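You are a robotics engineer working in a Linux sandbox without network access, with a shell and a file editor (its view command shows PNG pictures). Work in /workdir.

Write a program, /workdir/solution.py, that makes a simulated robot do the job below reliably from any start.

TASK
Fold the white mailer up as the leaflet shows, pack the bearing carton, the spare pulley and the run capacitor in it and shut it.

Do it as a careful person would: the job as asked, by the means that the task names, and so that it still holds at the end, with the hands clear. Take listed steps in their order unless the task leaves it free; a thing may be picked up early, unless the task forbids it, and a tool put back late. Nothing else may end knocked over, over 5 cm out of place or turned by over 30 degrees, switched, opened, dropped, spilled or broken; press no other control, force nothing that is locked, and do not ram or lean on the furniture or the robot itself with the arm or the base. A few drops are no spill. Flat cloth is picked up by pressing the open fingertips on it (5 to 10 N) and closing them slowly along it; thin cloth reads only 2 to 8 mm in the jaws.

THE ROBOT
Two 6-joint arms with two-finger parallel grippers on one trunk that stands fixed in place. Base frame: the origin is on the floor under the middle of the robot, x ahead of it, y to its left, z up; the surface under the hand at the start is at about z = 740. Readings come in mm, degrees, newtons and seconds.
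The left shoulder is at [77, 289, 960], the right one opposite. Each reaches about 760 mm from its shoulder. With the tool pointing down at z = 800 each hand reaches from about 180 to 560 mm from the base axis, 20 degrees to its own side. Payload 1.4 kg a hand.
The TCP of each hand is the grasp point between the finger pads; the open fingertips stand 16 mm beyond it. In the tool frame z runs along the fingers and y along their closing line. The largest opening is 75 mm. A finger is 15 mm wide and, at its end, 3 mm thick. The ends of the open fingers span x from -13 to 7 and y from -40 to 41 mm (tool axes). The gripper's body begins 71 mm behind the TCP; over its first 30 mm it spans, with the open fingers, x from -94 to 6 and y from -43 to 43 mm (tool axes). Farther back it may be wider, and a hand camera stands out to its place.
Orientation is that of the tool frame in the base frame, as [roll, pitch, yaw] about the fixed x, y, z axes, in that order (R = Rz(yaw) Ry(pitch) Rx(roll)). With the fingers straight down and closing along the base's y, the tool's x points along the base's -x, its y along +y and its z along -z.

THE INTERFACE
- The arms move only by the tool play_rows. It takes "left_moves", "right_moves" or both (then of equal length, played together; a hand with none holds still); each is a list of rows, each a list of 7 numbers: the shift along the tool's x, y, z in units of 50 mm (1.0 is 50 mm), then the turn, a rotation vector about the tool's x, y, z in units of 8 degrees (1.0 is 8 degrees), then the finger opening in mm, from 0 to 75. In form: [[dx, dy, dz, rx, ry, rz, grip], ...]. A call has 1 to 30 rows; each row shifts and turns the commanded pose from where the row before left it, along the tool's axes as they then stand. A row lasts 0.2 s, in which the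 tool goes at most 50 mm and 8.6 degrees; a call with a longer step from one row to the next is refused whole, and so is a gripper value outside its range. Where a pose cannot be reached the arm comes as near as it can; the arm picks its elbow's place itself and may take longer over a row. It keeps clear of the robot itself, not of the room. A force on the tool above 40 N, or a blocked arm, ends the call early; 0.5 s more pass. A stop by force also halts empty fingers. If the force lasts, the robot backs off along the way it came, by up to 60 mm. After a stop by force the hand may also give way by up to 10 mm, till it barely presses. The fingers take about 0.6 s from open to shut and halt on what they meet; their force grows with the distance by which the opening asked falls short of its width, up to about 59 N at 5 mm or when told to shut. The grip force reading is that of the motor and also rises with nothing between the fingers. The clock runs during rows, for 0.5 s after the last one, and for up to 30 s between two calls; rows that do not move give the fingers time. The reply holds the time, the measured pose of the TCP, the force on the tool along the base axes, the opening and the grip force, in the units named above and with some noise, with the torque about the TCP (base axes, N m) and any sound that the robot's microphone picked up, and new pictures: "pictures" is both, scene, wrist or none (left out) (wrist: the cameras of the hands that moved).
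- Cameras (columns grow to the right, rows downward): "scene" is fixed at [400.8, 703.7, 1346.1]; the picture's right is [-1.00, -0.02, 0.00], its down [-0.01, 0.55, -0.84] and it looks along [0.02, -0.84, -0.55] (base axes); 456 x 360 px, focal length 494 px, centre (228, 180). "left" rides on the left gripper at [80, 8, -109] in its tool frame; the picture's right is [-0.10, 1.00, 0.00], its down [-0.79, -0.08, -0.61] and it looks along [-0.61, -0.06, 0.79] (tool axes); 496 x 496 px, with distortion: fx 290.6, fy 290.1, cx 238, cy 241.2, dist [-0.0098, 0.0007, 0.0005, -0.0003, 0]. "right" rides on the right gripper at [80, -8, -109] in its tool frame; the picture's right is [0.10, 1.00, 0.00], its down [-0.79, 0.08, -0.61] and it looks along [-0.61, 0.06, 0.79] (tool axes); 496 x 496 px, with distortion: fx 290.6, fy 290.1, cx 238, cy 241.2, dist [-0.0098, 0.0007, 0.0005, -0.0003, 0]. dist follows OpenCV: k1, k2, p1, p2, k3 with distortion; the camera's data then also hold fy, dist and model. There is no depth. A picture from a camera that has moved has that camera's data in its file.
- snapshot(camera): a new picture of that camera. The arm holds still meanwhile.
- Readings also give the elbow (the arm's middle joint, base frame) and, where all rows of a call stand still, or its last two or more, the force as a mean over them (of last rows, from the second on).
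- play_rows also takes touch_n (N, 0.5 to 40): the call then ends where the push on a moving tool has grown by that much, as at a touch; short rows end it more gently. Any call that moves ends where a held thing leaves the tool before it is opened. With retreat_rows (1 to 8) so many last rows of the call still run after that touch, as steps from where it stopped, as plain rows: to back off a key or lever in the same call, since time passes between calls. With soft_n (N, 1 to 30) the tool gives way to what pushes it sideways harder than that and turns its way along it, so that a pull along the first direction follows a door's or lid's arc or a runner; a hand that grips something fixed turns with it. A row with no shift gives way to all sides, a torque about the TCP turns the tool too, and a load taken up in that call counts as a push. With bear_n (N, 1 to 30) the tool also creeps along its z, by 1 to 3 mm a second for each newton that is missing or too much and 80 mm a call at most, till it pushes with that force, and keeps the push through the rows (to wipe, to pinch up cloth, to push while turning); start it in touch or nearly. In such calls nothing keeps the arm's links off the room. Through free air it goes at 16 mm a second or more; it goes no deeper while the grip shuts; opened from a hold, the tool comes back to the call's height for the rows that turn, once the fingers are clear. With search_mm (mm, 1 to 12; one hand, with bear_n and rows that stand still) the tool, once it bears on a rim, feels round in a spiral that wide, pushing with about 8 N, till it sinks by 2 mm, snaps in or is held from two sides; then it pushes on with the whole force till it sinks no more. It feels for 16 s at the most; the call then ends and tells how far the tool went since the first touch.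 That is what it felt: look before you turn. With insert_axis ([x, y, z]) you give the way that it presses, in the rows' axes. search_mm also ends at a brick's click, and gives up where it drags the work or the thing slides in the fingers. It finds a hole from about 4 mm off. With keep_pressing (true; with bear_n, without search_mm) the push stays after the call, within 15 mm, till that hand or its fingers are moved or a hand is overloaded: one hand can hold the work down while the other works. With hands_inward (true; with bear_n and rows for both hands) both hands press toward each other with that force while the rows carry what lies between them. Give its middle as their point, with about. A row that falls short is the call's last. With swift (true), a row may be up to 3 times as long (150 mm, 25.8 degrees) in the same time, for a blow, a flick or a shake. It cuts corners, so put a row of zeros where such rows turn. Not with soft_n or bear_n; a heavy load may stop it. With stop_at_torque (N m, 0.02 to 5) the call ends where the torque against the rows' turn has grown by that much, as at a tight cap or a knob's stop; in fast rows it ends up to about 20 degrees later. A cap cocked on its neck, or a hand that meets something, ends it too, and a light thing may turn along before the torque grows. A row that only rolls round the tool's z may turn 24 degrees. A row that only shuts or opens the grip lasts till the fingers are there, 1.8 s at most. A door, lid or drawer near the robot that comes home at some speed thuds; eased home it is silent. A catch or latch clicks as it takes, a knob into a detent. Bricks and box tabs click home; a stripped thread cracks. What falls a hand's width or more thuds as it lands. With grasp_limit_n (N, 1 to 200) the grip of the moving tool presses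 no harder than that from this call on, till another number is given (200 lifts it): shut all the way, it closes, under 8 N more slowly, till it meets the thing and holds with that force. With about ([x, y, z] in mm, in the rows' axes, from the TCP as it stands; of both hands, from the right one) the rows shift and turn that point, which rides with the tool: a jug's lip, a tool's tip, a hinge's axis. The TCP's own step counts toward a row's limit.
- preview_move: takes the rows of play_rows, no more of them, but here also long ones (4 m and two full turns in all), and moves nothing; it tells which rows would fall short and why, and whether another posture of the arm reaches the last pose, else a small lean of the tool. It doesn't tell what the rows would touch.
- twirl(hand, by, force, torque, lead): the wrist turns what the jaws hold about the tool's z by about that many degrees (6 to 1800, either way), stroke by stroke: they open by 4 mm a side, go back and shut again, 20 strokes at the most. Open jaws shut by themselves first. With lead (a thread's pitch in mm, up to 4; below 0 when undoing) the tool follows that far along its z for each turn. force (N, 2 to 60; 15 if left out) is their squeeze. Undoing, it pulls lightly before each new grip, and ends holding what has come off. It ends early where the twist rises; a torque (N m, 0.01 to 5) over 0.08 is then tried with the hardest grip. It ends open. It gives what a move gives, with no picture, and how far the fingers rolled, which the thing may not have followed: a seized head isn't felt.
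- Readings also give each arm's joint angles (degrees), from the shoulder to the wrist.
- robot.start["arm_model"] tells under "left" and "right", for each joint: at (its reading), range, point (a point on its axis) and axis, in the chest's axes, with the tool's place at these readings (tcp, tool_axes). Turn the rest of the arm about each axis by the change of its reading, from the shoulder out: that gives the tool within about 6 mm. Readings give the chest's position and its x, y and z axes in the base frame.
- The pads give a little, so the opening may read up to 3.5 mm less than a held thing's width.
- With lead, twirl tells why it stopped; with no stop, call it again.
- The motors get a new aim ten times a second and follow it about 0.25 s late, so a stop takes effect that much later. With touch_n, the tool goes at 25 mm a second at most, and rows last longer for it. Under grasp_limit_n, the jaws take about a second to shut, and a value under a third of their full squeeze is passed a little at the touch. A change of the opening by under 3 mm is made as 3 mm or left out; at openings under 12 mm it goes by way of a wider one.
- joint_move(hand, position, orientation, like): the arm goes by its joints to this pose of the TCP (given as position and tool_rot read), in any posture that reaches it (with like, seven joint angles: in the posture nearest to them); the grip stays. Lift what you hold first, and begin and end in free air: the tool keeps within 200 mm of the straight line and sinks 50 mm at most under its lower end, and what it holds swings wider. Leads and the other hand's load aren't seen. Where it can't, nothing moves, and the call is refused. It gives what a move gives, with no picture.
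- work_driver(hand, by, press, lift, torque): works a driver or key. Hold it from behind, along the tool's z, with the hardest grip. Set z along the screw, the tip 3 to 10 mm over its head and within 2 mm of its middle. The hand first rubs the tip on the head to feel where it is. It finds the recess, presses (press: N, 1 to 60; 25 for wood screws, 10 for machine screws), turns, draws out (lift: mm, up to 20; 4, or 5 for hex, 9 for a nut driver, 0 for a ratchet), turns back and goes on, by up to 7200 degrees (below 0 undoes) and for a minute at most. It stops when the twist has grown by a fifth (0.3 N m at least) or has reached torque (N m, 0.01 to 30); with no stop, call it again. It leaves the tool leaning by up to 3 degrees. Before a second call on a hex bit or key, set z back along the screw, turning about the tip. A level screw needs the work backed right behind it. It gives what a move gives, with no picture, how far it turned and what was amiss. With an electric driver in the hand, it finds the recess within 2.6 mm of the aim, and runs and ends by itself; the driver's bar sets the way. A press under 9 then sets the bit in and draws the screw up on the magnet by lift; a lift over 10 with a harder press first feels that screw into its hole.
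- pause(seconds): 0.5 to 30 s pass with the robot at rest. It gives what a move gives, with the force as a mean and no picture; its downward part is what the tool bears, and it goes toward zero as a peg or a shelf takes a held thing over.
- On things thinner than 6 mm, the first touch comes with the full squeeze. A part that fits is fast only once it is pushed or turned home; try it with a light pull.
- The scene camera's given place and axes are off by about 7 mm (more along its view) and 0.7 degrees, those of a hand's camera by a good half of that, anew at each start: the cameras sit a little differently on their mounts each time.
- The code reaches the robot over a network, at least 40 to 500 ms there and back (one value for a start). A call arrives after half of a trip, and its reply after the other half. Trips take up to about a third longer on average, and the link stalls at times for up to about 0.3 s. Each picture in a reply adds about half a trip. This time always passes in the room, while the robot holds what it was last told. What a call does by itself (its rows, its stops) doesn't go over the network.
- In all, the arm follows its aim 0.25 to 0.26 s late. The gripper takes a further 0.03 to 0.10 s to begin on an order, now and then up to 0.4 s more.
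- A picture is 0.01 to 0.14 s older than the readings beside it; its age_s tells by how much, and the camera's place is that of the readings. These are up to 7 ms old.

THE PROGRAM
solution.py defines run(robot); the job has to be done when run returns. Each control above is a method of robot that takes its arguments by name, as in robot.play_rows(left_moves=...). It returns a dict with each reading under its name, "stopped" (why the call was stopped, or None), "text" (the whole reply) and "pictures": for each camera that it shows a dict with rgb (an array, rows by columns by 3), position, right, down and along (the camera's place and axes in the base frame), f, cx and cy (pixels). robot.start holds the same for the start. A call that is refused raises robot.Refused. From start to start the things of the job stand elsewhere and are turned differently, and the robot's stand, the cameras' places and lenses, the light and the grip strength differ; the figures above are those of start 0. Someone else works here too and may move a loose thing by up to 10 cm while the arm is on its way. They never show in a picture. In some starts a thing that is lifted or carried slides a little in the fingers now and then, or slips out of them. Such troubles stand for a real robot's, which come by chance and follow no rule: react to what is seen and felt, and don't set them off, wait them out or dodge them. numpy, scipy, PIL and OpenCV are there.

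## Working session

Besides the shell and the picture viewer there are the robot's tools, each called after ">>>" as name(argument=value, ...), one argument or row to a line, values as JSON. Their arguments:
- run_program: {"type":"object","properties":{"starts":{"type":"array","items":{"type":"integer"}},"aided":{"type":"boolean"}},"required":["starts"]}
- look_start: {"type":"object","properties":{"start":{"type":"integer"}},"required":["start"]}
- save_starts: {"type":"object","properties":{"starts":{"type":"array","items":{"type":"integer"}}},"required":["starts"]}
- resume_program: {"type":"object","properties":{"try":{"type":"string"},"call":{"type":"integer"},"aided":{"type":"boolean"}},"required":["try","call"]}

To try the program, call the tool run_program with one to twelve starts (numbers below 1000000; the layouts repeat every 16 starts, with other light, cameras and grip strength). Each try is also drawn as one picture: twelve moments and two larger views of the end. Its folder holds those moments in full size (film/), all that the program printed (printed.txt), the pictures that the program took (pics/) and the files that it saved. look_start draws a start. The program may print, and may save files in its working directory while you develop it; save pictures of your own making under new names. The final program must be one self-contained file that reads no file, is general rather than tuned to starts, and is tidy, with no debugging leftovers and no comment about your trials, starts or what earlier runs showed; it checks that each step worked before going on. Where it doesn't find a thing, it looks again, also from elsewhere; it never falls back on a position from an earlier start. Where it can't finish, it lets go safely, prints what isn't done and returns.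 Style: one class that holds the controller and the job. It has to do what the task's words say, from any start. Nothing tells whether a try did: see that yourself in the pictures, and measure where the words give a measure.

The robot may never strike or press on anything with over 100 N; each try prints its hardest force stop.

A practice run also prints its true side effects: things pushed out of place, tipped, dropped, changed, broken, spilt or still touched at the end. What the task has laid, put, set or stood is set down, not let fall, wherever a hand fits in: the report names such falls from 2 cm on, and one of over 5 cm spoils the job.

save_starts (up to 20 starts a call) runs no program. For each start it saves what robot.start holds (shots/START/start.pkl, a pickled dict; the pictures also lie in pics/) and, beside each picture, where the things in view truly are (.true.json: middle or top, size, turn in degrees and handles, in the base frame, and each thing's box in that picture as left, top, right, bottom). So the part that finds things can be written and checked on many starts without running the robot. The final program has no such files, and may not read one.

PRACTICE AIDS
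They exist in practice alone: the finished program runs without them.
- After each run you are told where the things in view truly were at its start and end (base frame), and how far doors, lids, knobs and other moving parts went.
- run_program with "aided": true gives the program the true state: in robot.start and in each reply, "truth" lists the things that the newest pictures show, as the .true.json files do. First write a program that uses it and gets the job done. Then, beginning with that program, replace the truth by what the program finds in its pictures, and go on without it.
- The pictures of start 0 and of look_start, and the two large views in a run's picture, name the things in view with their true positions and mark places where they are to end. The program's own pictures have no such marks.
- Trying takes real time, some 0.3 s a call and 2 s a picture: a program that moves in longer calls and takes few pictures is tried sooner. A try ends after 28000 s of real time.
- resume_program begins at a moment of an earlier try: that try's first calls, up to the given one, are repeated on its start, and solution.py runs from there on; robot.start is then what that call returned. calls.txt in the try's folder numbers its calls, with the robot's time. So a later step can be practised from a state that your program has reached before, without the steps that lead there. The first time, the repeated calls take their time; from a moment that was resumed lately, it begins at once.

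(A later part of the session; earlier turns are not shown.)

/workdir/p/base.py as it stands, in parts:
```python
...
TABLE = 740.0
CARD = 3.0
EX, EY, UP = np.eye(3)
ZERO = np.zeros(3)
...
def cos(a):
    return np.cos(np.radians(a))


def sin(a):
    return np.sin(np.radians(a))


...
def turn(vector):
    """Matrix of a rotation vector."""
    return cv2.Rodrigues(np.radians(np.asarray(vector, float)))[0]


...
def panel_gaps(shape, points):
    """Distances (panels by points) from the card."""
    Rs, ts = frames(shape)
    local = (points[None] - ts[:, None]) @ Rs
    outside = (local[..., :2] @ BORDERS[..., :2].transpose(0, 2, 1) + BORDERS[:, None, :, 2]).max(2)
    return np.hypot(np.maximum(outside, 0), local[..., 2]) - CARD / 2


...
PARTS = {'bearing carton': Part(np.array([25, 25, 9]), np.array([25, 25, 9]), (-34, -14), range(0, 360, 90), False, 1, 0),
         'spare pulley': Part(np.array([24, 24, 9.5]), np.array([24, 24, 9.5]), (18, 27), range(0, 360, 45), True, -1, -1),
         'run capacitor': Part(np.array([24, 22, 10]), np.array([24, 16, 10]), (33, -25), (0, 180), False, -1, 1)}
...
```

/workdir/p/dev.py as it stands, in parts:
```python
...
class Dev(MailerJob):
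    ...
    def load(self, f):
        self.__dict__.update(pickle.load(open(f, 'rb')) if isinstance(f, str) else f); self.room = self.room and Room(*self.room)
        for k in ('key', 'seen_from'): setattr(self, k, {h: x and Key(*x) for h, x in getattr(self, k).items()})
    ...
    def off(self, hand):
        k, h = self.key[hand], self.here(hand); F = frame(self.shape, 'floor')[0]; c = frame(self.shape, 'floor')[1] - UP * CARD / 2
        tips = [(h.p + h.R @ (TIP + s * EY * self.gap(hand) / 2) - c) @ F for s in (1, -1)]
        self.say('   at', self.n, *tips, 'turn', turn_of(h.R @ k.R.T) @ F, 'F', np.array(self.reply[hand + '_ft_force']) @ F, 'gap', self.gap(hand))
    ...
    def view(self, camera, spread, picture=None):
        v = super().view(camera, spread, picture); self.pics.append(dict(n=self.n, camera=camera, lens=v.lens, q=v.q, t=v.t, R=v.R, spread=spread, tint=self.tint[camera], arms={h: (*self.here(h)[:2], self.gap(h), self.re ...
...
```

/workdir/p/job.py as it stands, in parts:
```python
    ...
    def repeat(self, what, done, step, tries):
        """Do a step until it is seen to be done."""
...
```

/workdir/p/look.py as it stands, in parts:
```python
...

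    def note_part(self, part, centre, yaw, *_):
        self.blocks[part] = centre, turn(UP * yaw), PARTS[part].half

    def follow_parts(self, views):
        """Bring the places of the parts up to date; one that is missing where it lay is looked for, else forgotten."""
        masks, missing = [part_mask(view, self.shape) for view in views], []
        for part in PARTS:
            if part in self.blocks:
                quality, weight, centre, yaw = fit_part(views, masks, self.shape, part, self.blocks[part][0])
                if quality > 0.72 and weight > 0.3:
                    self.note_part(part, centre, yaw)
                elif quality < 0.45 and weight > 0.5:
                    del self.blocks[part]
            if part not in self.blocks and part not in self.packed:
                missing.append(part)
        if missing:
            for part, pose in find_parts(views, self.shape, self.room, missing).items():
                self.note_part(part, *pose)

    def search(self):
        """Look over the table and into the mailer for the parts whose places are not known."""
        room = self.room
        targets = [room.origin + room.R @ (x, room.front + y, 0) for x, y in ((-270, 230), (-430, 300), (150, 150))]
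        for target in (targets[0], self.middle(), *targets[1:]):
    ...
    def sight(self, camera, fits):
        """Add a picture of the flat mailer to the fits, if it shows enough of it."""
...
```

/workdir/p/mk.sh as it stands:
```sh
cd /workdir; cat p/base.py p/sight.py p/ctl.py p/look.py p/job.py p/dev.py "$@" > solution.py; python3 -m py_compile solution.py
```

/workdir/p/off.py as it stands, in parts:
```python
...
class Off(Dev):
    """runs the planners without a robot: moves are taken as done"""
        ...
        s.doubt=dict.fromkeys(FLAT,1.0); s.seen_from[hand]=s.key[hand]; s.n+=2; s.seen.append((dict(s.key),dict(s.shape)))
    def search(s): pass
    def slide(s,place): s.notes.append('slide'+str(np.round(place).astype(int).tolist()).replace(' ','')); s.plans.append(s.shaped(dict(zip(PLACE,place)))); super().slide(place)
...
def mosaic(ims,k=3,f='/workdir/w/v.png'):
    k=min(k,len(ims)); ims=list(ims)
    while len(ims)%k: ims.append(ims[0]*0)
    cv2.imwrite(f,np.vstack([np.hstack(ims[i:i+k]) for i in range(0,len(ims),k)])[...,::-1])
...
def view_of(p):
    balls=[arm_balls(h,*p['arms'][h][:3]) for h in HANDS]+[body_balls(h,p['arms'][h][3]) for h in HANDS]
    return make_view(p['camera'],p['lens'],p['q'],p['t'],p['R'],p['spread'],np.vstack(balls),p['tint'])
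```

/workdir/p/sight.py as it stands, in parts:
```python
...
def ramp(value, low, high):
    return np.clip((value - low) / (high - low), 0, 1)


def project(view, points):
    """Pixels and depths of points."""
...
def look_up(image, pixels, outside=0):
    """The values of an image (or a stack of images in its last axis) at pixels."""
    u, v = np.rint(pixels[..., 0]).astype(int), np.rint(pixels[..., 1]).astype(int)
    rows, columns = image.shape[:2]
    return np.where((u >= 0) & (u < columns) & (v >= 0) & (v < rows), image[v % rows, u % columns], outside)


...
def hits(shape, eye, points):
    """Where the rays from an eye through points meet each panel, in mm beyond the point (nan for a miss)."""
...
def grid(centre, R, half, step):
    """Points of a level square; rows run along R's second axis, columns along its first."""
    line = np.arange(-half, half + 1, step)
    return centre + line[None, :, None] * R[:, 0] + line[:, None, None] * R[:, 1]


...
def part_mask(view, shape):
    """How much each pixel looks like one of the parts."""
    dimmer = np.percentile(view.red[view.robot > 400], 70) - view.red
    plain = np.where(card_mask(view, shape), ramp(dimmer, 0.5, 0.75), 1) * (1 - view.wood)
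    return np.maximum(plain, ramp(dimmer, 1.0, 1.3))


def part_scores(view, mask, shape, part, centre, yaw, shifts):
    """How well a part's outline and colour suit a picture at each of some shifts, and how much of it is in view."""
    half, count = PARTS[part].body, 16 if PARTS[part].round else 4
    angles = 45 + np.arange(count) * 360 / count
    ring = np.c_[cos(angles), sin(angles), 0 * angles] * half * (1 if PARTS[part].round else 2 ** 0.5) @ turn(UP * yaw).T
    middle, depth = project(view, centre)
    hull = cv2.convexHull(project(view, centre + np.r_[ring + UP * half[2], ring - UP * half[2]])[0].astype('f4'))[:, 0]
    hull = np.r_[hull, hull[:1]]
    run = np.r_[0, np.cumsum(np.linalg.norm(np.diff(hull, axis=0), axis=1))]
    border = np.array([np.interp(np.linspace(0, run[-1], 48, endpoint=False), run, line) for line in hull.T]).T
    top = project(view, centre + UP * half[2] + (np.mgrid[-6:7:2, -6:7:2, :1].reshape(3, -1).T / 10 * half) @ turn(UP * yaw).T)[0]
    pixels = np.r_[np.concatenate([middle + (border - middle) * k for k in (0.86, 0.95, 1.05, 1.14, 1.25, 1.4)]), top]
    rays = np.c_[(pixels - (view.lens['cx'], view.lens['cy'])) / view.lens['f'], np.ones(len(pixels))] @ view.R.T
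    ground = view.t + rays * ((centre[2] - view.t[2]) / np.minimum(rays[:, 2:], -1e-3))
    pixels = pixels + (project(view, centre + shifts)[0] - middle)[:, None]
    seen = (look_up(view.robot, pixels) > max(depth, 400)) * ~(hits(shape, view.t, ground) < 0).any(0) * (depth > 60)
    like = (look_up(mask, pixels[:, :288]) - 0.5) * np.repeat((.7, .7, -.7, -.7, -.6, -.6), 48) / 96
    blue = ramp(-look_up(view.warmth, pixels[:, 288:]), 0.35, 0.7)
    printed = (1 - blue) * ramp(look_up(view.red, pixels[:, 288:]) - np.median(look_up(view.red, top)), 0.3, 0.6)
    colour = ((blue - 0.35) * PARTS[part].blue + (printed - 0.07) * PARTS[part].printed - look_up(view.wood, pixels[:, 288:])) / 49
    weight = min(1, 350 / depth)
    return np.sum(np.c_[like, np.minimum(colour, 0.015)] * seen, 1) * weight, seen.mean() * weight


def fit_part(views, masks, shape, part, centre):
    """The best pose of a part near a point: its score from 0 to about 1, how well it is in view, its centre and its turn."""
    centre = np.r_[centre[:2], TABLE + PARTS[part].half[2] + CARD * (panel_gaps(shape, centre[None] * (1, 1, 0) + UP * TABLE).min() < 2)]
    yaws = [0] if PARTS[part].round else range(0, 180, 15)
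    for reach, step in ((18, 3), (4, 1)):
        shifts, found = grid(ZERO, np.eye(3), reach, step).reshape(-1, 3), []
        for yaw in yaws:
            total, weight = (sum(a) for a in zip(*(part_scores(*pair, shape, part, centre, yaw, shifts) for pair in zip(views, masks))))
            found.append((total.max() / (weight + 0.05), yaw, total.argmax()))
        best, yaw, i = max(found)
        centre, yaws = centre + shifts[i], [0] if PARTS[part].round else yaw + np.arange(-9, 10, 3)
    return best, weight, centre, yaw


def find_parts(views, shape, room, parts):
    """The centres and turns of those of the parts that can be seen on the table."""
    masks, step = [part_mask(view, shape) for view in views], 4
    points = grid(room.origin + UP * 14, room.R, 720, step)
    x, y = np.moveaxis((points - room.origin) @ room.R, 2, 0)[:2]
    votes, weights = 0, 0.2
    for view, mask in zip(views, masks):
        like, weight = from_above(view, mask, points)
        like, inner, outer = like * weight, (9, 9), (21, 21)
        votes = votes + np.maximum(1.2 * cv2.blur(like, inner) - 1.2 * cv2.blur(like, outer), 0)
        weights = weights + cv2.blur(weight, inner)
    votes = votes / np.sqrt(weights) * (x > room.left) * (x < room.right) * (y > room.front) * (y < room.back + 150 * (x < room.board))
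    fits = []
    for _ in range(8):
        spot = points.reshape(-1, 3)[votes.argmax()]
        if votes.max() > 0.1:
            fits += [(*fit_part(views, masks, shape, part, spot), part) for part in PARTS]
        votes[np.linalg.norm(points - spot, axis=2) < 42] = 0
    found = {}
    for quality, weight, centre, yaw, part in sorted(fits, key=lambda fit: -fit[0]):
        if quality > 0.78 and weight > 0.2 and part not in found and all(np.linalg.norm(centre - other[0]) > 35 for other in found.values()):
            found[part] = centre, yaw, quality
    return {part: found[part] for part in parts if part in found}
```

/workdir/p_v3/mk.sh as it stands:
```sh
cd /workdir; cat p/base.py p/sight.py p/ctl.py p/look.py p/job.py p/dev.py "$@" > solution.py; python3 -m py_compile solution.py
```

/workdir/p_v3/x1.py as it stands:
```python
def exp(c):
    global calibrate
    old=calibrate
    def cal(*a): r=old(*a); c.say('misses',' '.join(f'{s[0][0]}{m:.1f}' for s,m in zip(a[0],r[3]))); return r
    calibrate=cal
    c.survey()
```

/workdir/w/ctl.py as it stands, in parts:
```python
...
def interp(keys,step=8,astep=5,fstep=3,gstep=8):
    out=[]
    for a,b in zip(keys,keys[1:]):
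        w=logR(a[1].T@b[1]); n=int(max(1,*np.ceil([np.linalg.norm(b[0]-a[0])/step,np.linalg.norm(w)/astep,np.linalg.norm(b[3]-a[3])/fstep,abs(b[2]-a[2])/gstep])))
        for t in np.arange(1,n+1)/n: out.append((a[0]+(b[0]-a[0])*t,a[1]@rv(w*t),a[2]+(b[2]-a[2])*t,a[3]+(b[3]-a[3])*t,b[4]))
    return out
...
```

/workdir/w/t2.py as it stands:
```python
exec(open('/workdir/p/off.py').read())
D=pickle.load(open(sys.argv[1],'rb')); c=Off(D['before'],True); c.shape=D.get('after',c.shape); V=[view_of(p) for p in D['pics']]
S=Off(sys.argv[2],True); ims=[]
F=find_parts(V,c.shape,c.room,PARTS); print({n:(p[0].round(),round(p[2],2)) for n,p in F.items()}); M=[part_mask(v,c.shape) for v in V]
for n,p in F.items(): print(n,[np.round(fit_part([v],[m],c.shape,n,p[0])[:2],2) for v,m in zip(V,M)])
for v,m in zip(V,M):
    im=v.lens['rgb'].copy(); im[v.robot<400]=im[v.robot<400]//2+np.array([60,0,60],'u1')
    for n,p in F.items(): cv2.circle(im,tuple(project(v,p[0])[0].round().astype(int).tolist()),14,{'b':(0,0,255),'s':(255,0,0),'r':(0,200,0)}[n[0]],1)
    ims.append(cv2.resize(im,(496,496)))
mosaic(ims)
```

View /workdir/w/v.png

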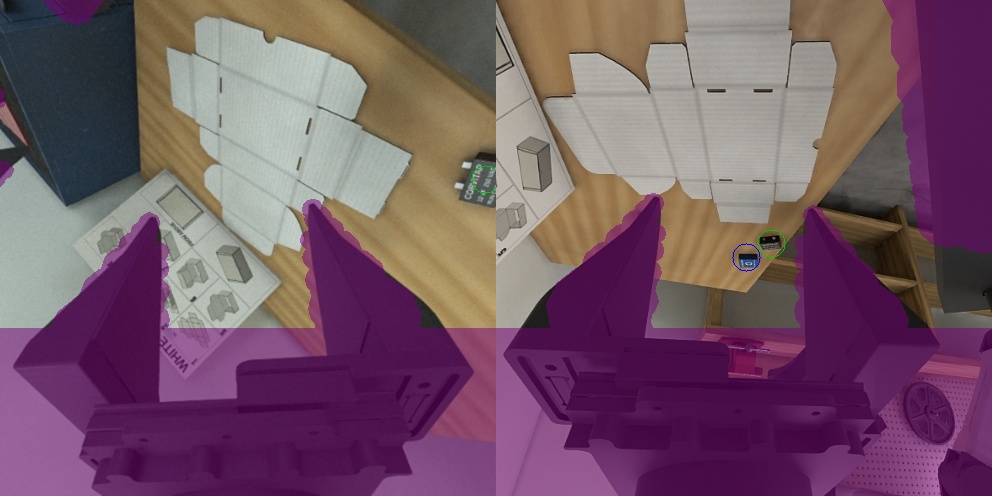

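```bash
cd /workdir && cat > w/t3.py <<'E'
exec(open('/workdir/p/off.py').read())
from multiprocessing import Pool
def one(f):
    D=pickle.load(open(f,'rb')); c=Off(D['before'],True); c.shape=D.get('after',c.shape); V=[view_of(p) for p in D['pics']]; out=[]
    if not V: return out
    M=[part_mask(v,c.shape) for v in V]
    for n in PARTS:
        if n in D['T'] and n not in c.packed and c.ref is not None:
            p=turn(UP*c.ref[2])@D['T'][n]['centre']+(*c.ref[:2],0); r={m:fit_part(V,M,c.shape,m,p) for m in PARTS}
            out.append((f[14:],n[:3],r[n][1],r[n][0],max(r[m][0] for m in PARTS if m!=n),np.linalg.norm((r[n][2]-p)[:2])))
    return out
fs=[f for a in sys.argv[1:] for f in sorted(glob.glob(f'/workdir/runs/{a}/[os][be]*.pkl')) if not('051' in f and int(re.findall(r'\d+',f)[-1])>320)]
with Pool(2) as p: R=sum(p.map(one,fs),[])
for n in ('bea','spa','run'):
  for lo,hi in ((.2,.35),(.35,.5),(.5,.8),(.8,3)):
    a=np.array([r[2:] for r in R if r[1]==n and lo<r[2]<=hi])
    if len(a): print(n,lo,len(a),'own',np.percentile(a[:,1],(0,10,50)).round(2).tolist(),'other',np.percentile(a[:,2],(50,90,100)).round(2).tolist(),'margin',np.percentile(a[:,1]-a[:,2],(0,10)).round(2).tolist(),'err',np.percentile(a[:,3],(50,100)))
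print([(r[0],r[1],*np.round(r[2:],2).tolist()) for r in R if r[2]>.35 and (r[3]<.72 or r[3]<r[4])])
E
time python3 w/t3.py '051*' '052*' '050*' '049*'
```

```text
bea 0.2 9 own [0.65, 0.67, 0.78] other [0.62, 0.78, 0.79] margin [-0.14, -0.11] err [ 3.6 15.1]
bea 0.35 11 own [0.78, 0.83, 0.92] other [0.41, 0.5, 0.54] margin [0.27, 0.29] err [ 2.2 15. ]
bea 0.5 31 own [0.79, 0.95, 0.98] other [0.33, 0.37, 0.51] margin [0.28, 0.59] err [ 2.8 22.8]
bea 0.8 11 own [0.87, 0.95, 1.04] other [0.22, 0.4, 0.41] margin [0.55, 0.62] err [ 2.2 12.6]
spa 0.2 2 own [0.65, 0.65, 0.66] other [0.55, 0.67, 0.7] margin [-0.03, -0.0] err [13.7 18. ]
spa 0.35 22 own [0.14, 0.14, 0.22] other [0.79, 1.38, 1.41] margin [-1.26, -1.2] err [17.5 23.3]
spa 0.5 3 own [0.4, 0.52, 0.99] other [0.78, 0.83, 0.84] margin [-0.38, -0.25] err [ 2.2 16.6]
spa 0.8 29 own [0.67, 1.03, 1.12] other [0.77, 0.82, 0.85] margin [-0.13, 0.21] err [ 2. 10.]
run 0.2 9 own [-0.07, 0.25, 0.68] other [0.77, 0.93, 0.95] margin [-0.57, -0.47] err [14.  22.6]
run 0.35 5 own [0.79, 0.8, 0.88] other [0.88, 1.02, 1.09] margin [-0.13, -0.11] err [ 7.6 14.9]
run 0.5 13 own [0.5, 0.67, 0.81] other [0.84, 0.9, 0.92] margin [-0.19, -0.14] err [ 9.  20.6]
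run 0.8 18 own [0.65, 0.77, 0.99] other [0.82, 0.92, 1.0] margin [-0.15, -0.05] err [ 4.1 17.2]
[('051_start10/ob116.pkl', 'run', 0.58, 0.69, 0.84, 20.59), ('051_start10/ob126.pkl', 'run', 0.68, 0.66, 0.85, 11.7), ('051_start10/ob144.pkl', 'spa', 0.55, 0.4, 0.78, 16.64), ('051_start10/ob152.pkl', 'spa', 0.46, 0.24, 0.77, 23.26), ('051_start10/ob169.pkl', 'run', 0.97, 0.71, 0.75, 11.18), ('051_start10/ob189.pkl', 'run', 0.51, 0.79, 0.83, 13.04), ('051_start10/ob283.pkl', 'run', 0.51, 0.5, 0.58, 19.24), ('051_start10/ob300.pkl', 'run', 0.38, 0.79, 0.88, 14.87), ('051_start10/ob310.pkl', 'run', 0.76, 0.84, 0.89, 2.24), ('051_start10/ob36.pkl', 'spa', 0.82, 0.67, 0.8, 9.06), ('051_start10/ob36.pkl', 'run', 0.59, 0.79, 0.88, 13.0), ('051_start10/ob39.pkl', 'spa', 0.41, 0.26, 1.31, 19.24), ('051_start10/ob46.pkl', 'spa', 0.41, 0.3, 0.77, 19.42), ('051_start10/ob55.pkl', 'spa', 0.43, 0.16, 0.66, 20.4), ('051_start10/ob63.pkl', 'spa', 0.41, 0.17, 0.79, 17.46), ('051_start10/ob71.pkl', 'spa', 0.41, 0.14, 0.84, 17.46), ('051_start10/ob77.pkl', 'spa', 0.41, 0.18, 0.78, 17.46), ('051_start10/ob83.pkl', 'spa', 0.41, 0.16, 0.64, 17.46), ('051_start10/ob91.pkl', 'spa', 0.41, 0.27, 0.65, 17.46), ('051_start10/ob97.pkl', 'spa', 0.41, 0.16, 0.64, 17.46), ('052_start2/ob38.pkl', 'run', 0.88, 0.65, 0.79, 17.2), ('052_start3/ob37.pkl', 'run', 1.16, 0.99, 1.0, 3.16), ('052_start6/ob36.pkl', 'run', 1.46, 0.88, 0.94, 2.0), ('050_start15/ob42.pkl', 'run', 0.53, 0.83, 0.91, 9.0), ('050_start15/ob48.pkl', 'run', 0.5, 0.81, 0.92, 8.0), ('050_start15/ob60.pkl', 'run', 0.53, 0.82, 0.89, 7.28), ('050_start15/ob72.pkl', 'run', 0.46, 0.88, 0.92, 5.39), ('050_start15/ob85.pkl', 'run', 0.36, 0.96, 1.09, 9.0), ('049_start10/ob39.pkl', 'spa', 0.35, 0.15, 0.54, 20.25), ('049_start10/ob46.pkl', 'spa', 0.41, 0.32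, 1.35, 17.46), ('049_start10/ob55.pkl', 'spa', 0.41, 0.14, 1.39, 21.38), ('049_start10/ob62.pkl', 'spa', 0.41, 0.18, 1.39, 17.46), ('049_start10/ob69.pkl', 'spa', 0.41, 0.14, 1.41, 19.42), ('049_start10/ob75.pkl', 'spa', 0.37, 0.2, 1.37, 14.56)]
real	0m24.256s
user	0m44.468s
sys	0m0.411s
```

```bash
cd /workdir && cat > w/t4.py <<'E'
exec(open('/workdir/p/off.py').read())
rows={n:[] for n in PARTS}
for f in sorted(glob.glob('/workdir/runs/052*/[os][be]*.pkl'))+['/workdir/runs/051_start10/ob%d.pkl'%k for k in (36,46,144,283)]+['/workdir/runs/050_start15/ob42.pkl']:
    D=pickle.load(open(f,'rb')); c=Off(D['before'],True); c.shape=D.get('after',c.shape)
    for p in D['pics']:
        v=view_of(p)
        for n in PARTS:
            if n in D['T'] and c.ref is not None:
                P=turn(UP*c.ref[2])@D['T'][n]['centre']+(*c.ref[:2],0); px,d=project(v,P)
                if look_up(v.robot,px)>max(d,400) and d>60:
                    r=int(55*v.lens['f']/d); im=cv2.getRectSubPix(v.lens['rgb'],(2*r,2*r),tuple(px.tolist())); im=cv2.resize(im,(84,84),interpolation=cv2.INTER_CUBIC)
                    cv2.putText(im,f'{v.camera[0]}{d:.0f}',(0,10),0,0.35,(255,0,0)); rows[n].append((d,im))
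ims=[]
for n in PARTS:
    L=sorted(rows[n],key=lambda x:x[0]); ims+=[L[int(i)][1] for i in np.linspace(0,len(L)-1,24)]
mosaic(ims,12)
E
python3 w/t4.py
```

```text
(no output)
```

View /workdir/w/v.png

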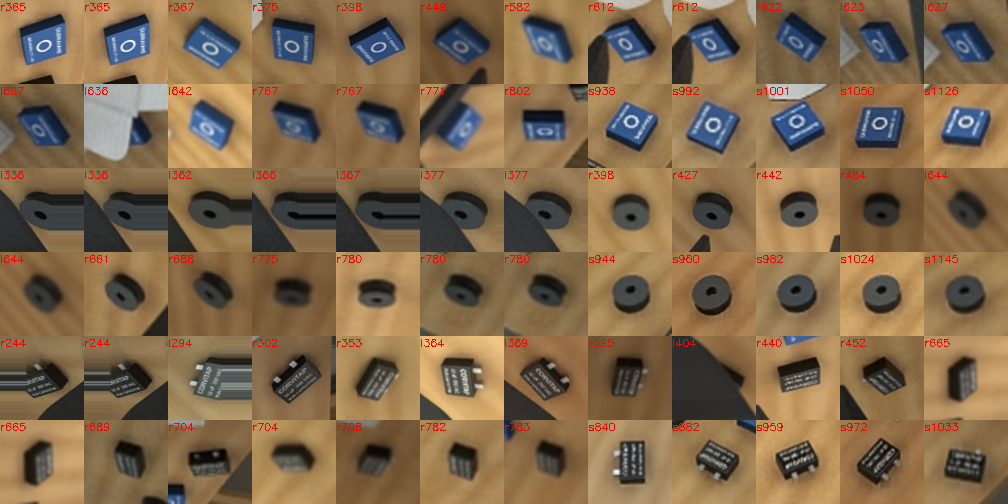

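```bash
cd /workdir && python3 - <<'E'
s=open('p/sight.py').read()
old=s[s.index("def part_scores"):s.index("def find_parts")]
new='''def part_scores(view, mask, shape, part, centre, yaw, shifts):
    """At each of some shifts: how well a part's outline and top suit a picture, and how much that counts."""
    model, R = PARTS[part], turn(UP * yaw)

    def circle(count):
        angles = 45 + np.arange(count) * 360 / count
        return np.c_[cos(angles), sin(angles), 0 * angles]

    rim, up = (circle(16) if model.round else circle(4) * 2 ** 0.5) * model.body @ R.T, UP * model.body[2]
    middle, depth = project(view, centre)
    hull = cv2.convexHull(project(view, centre + np.r_[rim + up, rim - up])[0].astype('f4'))[:, 0]
    hull = np.r_[hull, hull[:1]]
    run = np.r_[0, np.cumsum(np.linalg.norm(np.diff(hull, axis=0), axis=1))]
    border = np.array([np.interp(np.linspace(0, run[-1], 48, endpoint=False), run, line) for line in hull.T]).T
    top = project(view, centre + up + np.r_[circle(4) * 0.08, circle(18) * 0.5, circle(26) * 0.7] * model.body @ R.T)[0]
    pixels = np.r_[np.concatenate([middle + (border - middle) * k for k in (0.86, 0.95, 1.05, 1.14, 1.25, 1.4)]), top]
    rays = np.c_[(pixels - (view.lens['cx'], view.lens['cy'])) / view.lens['f'], np.ones(len(pixels))] @ view.R.T
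    ground = view.t + rays * ((centre[2] - view.t[2]) / np.minimum(rays[:, 2:], -1e-3))
    pixels = pixels + (project(view, centre + shifts)[0] - middle)[:, None]
    seen = (look_up(view.robot, pixels) > max(depth, 400)) * ~(hits(shape, view.t, ground) < 0).any(0) * (depth > 60)
    outline = (look_up(mask, pixels[:, :288]) - 0.5) * seen[:, :288] @ np.repeat((.7, .7, -.7, -.7, -.6, -.6), 48) / 96
    red, warmth, wood = (look_up(image, pixels[:, 288:]) for image in (view.red, view.warmth, view.wood))
    blue = ramp(-warmth, 0.35, 0.7).mean(1)
    bore = ramp(np.median(red[:, 4:], 1) - red[:, :4].mean(1), 0.05, 0.35)
    printed = ramp(np.abs(np.diff(red[:, 4:])).mean(1), 0.05, 0.14)
    look = (np.minimum(blue, 0.7) - 0.35) * model.blue + 0.2 * (printed - bore) * model.printed - wood.mean(1)
    return outline + look, min(1, 350 / depth) * ramp(seen.mean(1), 0.6, 0.95)


def fit_part(views, masks, shape, part, centre):
    """The best pose of a part near a point: its score from 0 to about 1, how well it is in view, its centre and its turn."""
    centre = np.r_[centre[:2], TABLE + PARTS[part].half[2] + CARD * (panel_gaps(shape, centre[None] * (1, 1, 0) + UP * TABLE).min() < 2)]
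    yaws = [0] if PARTS[part].round else range(0, 180, 15)
    for reach, step in ((18, 3), (4, 1)):
        shifts, found = grid(ZERO, np.eye(3), reach, step).reshape(-1, 3), []
        for yaw in yaws:
            fits, weights = np.swapaxes([part_scores(*pair, shape, part, centre, yaw, shifts) for pair in zip(views, masks)], 0, 1)
            weights = weights.mean(1, keepdims=True) ** 2
            total = np.sum(fits * weights, 0) / (weights.sum() + 0.01)
            found.append((total.max(), yaw, total.argmax(), np.sqrt(weights.sum())))
        best, yaw, i, weight = max(found)
        centre, yaws = centre + shifts[i], [0] if PARTS[part].round else yaw + np.arange(-9, 10, 3)
    return best, weight, centre, yaw


'''
s=s.replace(old,new); open('p/sight.py','w').write(s)
E
time python3 w/t3.py '051*' '052*' '050*' '049*' | cut -c1-1500
```

```text
bea 0.2 3 own [0.63, 0.67, 0.83] other [0.19, 0.6, 0.7] margin [-0.08, 0.07] err [3.6 4.2]
bea 0.35 15 own [0.77, 0.82, 0.86] other [0.61, 0.7, 0.7] margin [0.2, 0.2] err [ 1.4 12.8]
bea 0.5 29 own [0.88, 1.0, 1.03] other [0.57, 0.62, 0.63] margin [0.41, 0.43] err [1.4 7.3]
bea 0.8 7 own [1.0, 1.03, 1.13] other [0.49, 0.6, 0.62] margin [0.38, 0.43] err [1.4 6.1]
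spa 0.2 1 own [0.83, 0.83, 0.83] other [0.75, 0.75, 0.75] margin [0.08, 0.08] err [8.1 8.1]
spa 0.35 4 own [0.99, 1.01, 1.07] other [0.96, 0.98, 0.98] margin [0.07, 0.08] err [ 6.8 14.4]
spa 0.5 20 own [0.9, 1.15, 1.16] other [0.86, 0.95, 1.07] margin [0.08, 0.22] err [2. 8.]
spa 0.8 7 own [1.13, 1.17, 1.31] other [0.91, 1.02, 1.04] margin [0.24, 0.27] err [2.2 5.8]
run 0.2 4 own [0.76, 0.78, 0.89] other [0.6, 0.75, 0.77] margin [0.11, 0.16] err [ 3.4 11.7]
run 0.35 6 own [0.89, 0.91, 0.96] other [0.67, 0.71, 0.71] margin [0.18, 0.2] err [ 5.7 21.4]
run 0.5 9 own [0.97, 0.99, 1.03] other [0.74, 0.85, 0.85] margin [0.13, 0.14] err [ 7.3 17.8]
run 0.8 8 own [1.14, 1.14, 1.19] other [0.83, 0.86, 0.88] margin [0.26, 0.28] err [3.8 5.4]
[]
real	0m24.422s
user	0m44.143s
sys	0m0.327s
```

```bash
cd /workdir && python3 - <<'E'
s=open('p/look.py').read()
old=s[s.index("    def note_part"):s.index("    def search")]
new='''    def note_part(self, part, centre, yaw, *_):
        for other in PARTS:
            if other in self.blocks and np.linalg.norm(self.blocks[other][0] - centre) < 25:
                del self.blocks[other]
        self.blocks[part] = centre, turn(UP * yaw), PARTS[part].half

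    def follow_parts(self, views):
        """Bring the places of the parts up to date; one that is not seen where it lay is forgotten, and looked for."""
        masks = [part_mask(view, self.shape) for view in views]
        for part in PARTS:
            if part in self.blocks:
                quality, weight, centre, yaw = fit_part(views, masks, self.shape, part, self.blocks[part][0])
                rivals = (fit_part(views, masks, self.shape, other, centre)[0] for other in PARTS if other != part)
                if weight > 0.45 and (quality < 0.7 or quality < max(rivals)):
                    del self.blocks[part]
                elif weight > 0.3 and quality > 0.78:
                    self.note_part(part, centre, yaw)
        missing = [part for part in PARTS if part not in self.blocks and part not in self.packed]
        if missing:
            for part, pose in find_parts(views, self.shape, self.room, missing).items():
                self.note_part(part, *pose)

'''
s=s.replace(old,new); open('p/look.py','w').write(s)
s=open('p/sight.py').read()
s=s.replace("if quality > 0.78 and weight > 0.2 and part not in found","if quality > 0.8 and weight > 0.25 and part not in found")
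open('p/sight.py','w').write(s)
E
cat > w/t5.py <<'E'
exec(open('/workdir/p/off.py').read())
from multiprocessing import Pool
def one(f):
    D=pickle.load(open(f,'rb')); c=Off(D['before'],True); c.shape=D.get('after',c.shape); V=[view_of(p) for p in D['pics']]; out=[]
    if not V or c.ref is None: return out
    for n,(p,yaw,q) in find_parts(V,c.shape,c.room,PARTS).items():
        e=np.linalg.norm((turn(UP*c.ref[2])@D['T'][n]['centre']+(*c.ref[:2],0)-p)[:2]) if n in D['T'] else 999
        out.append((f[14:],n[:3],round(q,2),round(e)))
    return out
fs=[f for a in sys.argv[1:] for f in sorted(glob.glob(f'/workdir/runs/{a}/[os][be]*.pkl')) if not('051' in f and int(re.findall(r'\d+',f)[-1])>320)]
with Pool(2) as p: R=sum(p.map(one,fs),[])
print(len(fs),len(R),[r for r in R if r[3]>20])
E
time python3 w/t5.py '051*' '052*' '050*' '049*' | cut -c1-1500;  sh p/mk.sh p/x1.py
```

```text
66 102 [('051_start10/ob106.pkl', 'run', np.float64(0.82), 317), ('052_start9/ob36.pkl', 'run', np.float64(0.9), 26), ('049_start10/ob46.pkl', 'run', np.float64(0.84), 421)]
real	1m4.041s
user	1m56.020s
sys	0m1.042s
```

```bash
cd /workdir && python3 w/t2.py runs/051_start10/ob106.pkl runs/051_start10/st116.pkl; cp w/v.png w/v1.png; python3 w/t2.py runs/049_start10/ob46.pkl runs/051_start10/st116.pkl; python3 -c "
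import cv2,numpy as np
cv2.imwrite('/workdir/w/v.png',np.vstack([cv2.imread('/workdir/w/v1.png')[:340],cv2.imread('/workdir/w/v.png')[:340]]))"
```

```text
{'bearing carton': (array([ 697., -224.,  749.]), np.float64(1.06)), 'run capacitor': (array([ 303., -175.,  750.]), np.float64(0.82))}
bearing carton [array([1.1, 0.8]), array([0.8, 0.3])]
run capacitor [array([0.8, 1. ]), array([0., 0.])]
{'bearing carton': (array([ 692., -220.,  749.]), np.float64(0.94)), 'run capacitor': (array([ 244., -277.,  753.]), np.float64(0.84))}
bearing carton [array([0., 0.]), array([1. , 0.6])]
run capacitor [array([0.8, 1. ]), array([0.7, 0.4])]
```

View /workdir/w/v.png

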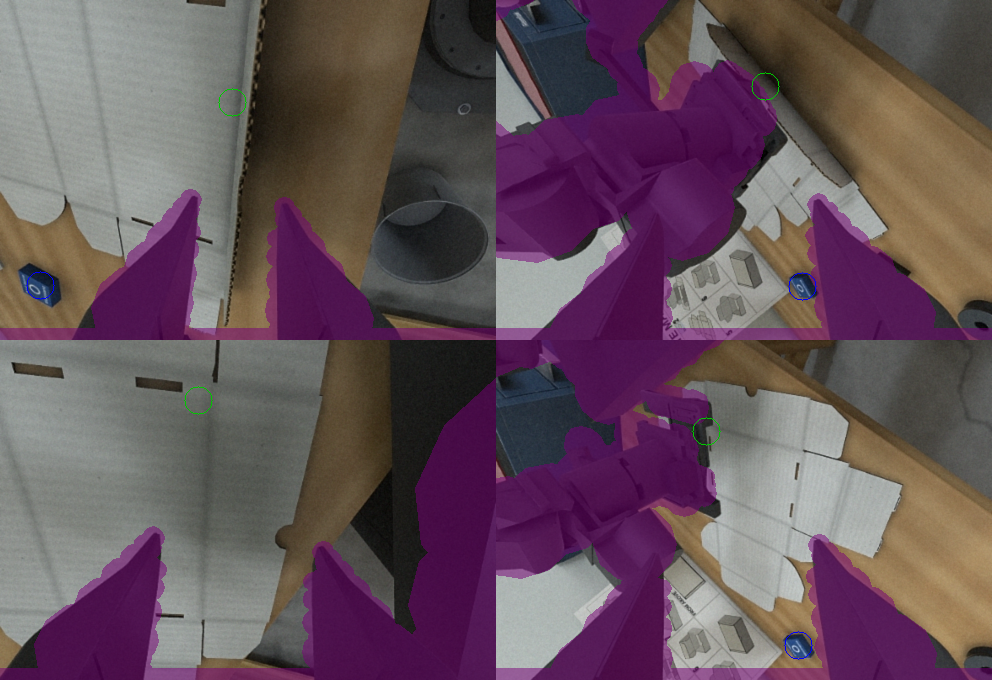

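```bash
cd /workdir && python3 - <<'E'
s=open('p/sight.py').read()
s=s.replace("""    red, warmth, wood = (look_up(image, pixels[:, 288:]) for image in (view.red, view.warmth, view.wood))""","""    red, warmth, solid = (look_up(image, pixels[:, 288:]) for image in (view.red, view.warmth, mask))""")
s=s.replace("* model.printed - wood.mean(1)","* model.printed - ramp(solid.mean(1), 0.7, 0)")
open('p/sight.py','w').write(s)
E
python3 w/t3.py '051*' '052*' '050*' '049*' | cut -c1-700; python3 w/t5.py '051*' '052*' '049*' | cut -c1-1500;  sh p/mk.sh p/x1.py; python3 - <<'E'
import pickle,types
src=open('/workdir/solution.py').read(); print(src[-1500:][:0], 'play' in src.split("SKIP = ")[1][:80])
E
```

```text
bea 0.2 3 own [0.63, 0.67, 0.83] other [0.49, 0.7, 0.75] margin [-0.12, -0.03] err [3.6 4.2]
bea 0.35 15 own [0.77, 0.82, 0.86] other [0.61, 0.71, 0.75] margin [0.15, 0.18] err [ 1.4 12.8]
bea 0.5 29 own [0.88, 1.0, 1.03] other [0.57, 0.61, 0.63] margin [0.41, 0.43] err [1.4 7.3]
bea 0.8 7 own [1.0, 1.03, 1.13] other [0.51, 0.6, 0.62] margin [0.38, 0.43] err [1.4 6.1]
spa 0.2 1 own [0.8, 0.8, 0.8] other [0.99, 0.99, 0.99] margin [-0.19, -0.19] err [5.8 5.8]
spa 0.35 4 own [0.99, 1.01, 1.08] other [1.03, 1.07, 1.07] margin [-0.02, -0.01] err [ 5.2 12.8]
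spa 0.5 20 own [0.98, 1.15, 1.16] other [0.87, 1.05, 1.13] margin [0.07, 0.16] err [2. 8.]
spa 0.8 7 own [1.13, 1.17, 1.32] other [1.0, 1.03, 1.04] margin [0.18, 0.25] err [2.2 5.8]
run 0.2 7 own [0.77, 0.79, 0.86] other [0.66, 0.83, 0.84] margin [0.06, 0.13] err [ 7.2 19.4]
run 0.35 9 own [0.78, 0.85, 0.99] other [0.71, 0.84, 0.84] margin [0.14, 0.16] err [ 9.5 20.2]
run 0.5 9 own [0.96, 0.99, 1.05] other [0.9, 0.96, 0.98] margin [0.01, 0.05] err [ 9.1 17.1]
run 0.8 8 own [1.15, 1.16, 1.2] other [0.92, 0.96, 0.97] margin [0.2, 0.2] err [3.6 5.4]
[('051_start10/ob36.pkl', 'spa', 0.45, 1.05, 1.06, 12.81)]
58 103 [('051_start10/ob169.pkl', 'run', np.float64(0.87), 24), ('051_start10/ob36.pkl', 'spa', np.float64(0.86), 121), ('051_start10/ob36.pkl', 'run', np.float64(1.07), 107), ('051_start10/ob46.pkl', 'run', np.float64(0.86), 265), ('051_start10/ob97.pkl', 'run', np.float64(0.84), 259)]
 True
```

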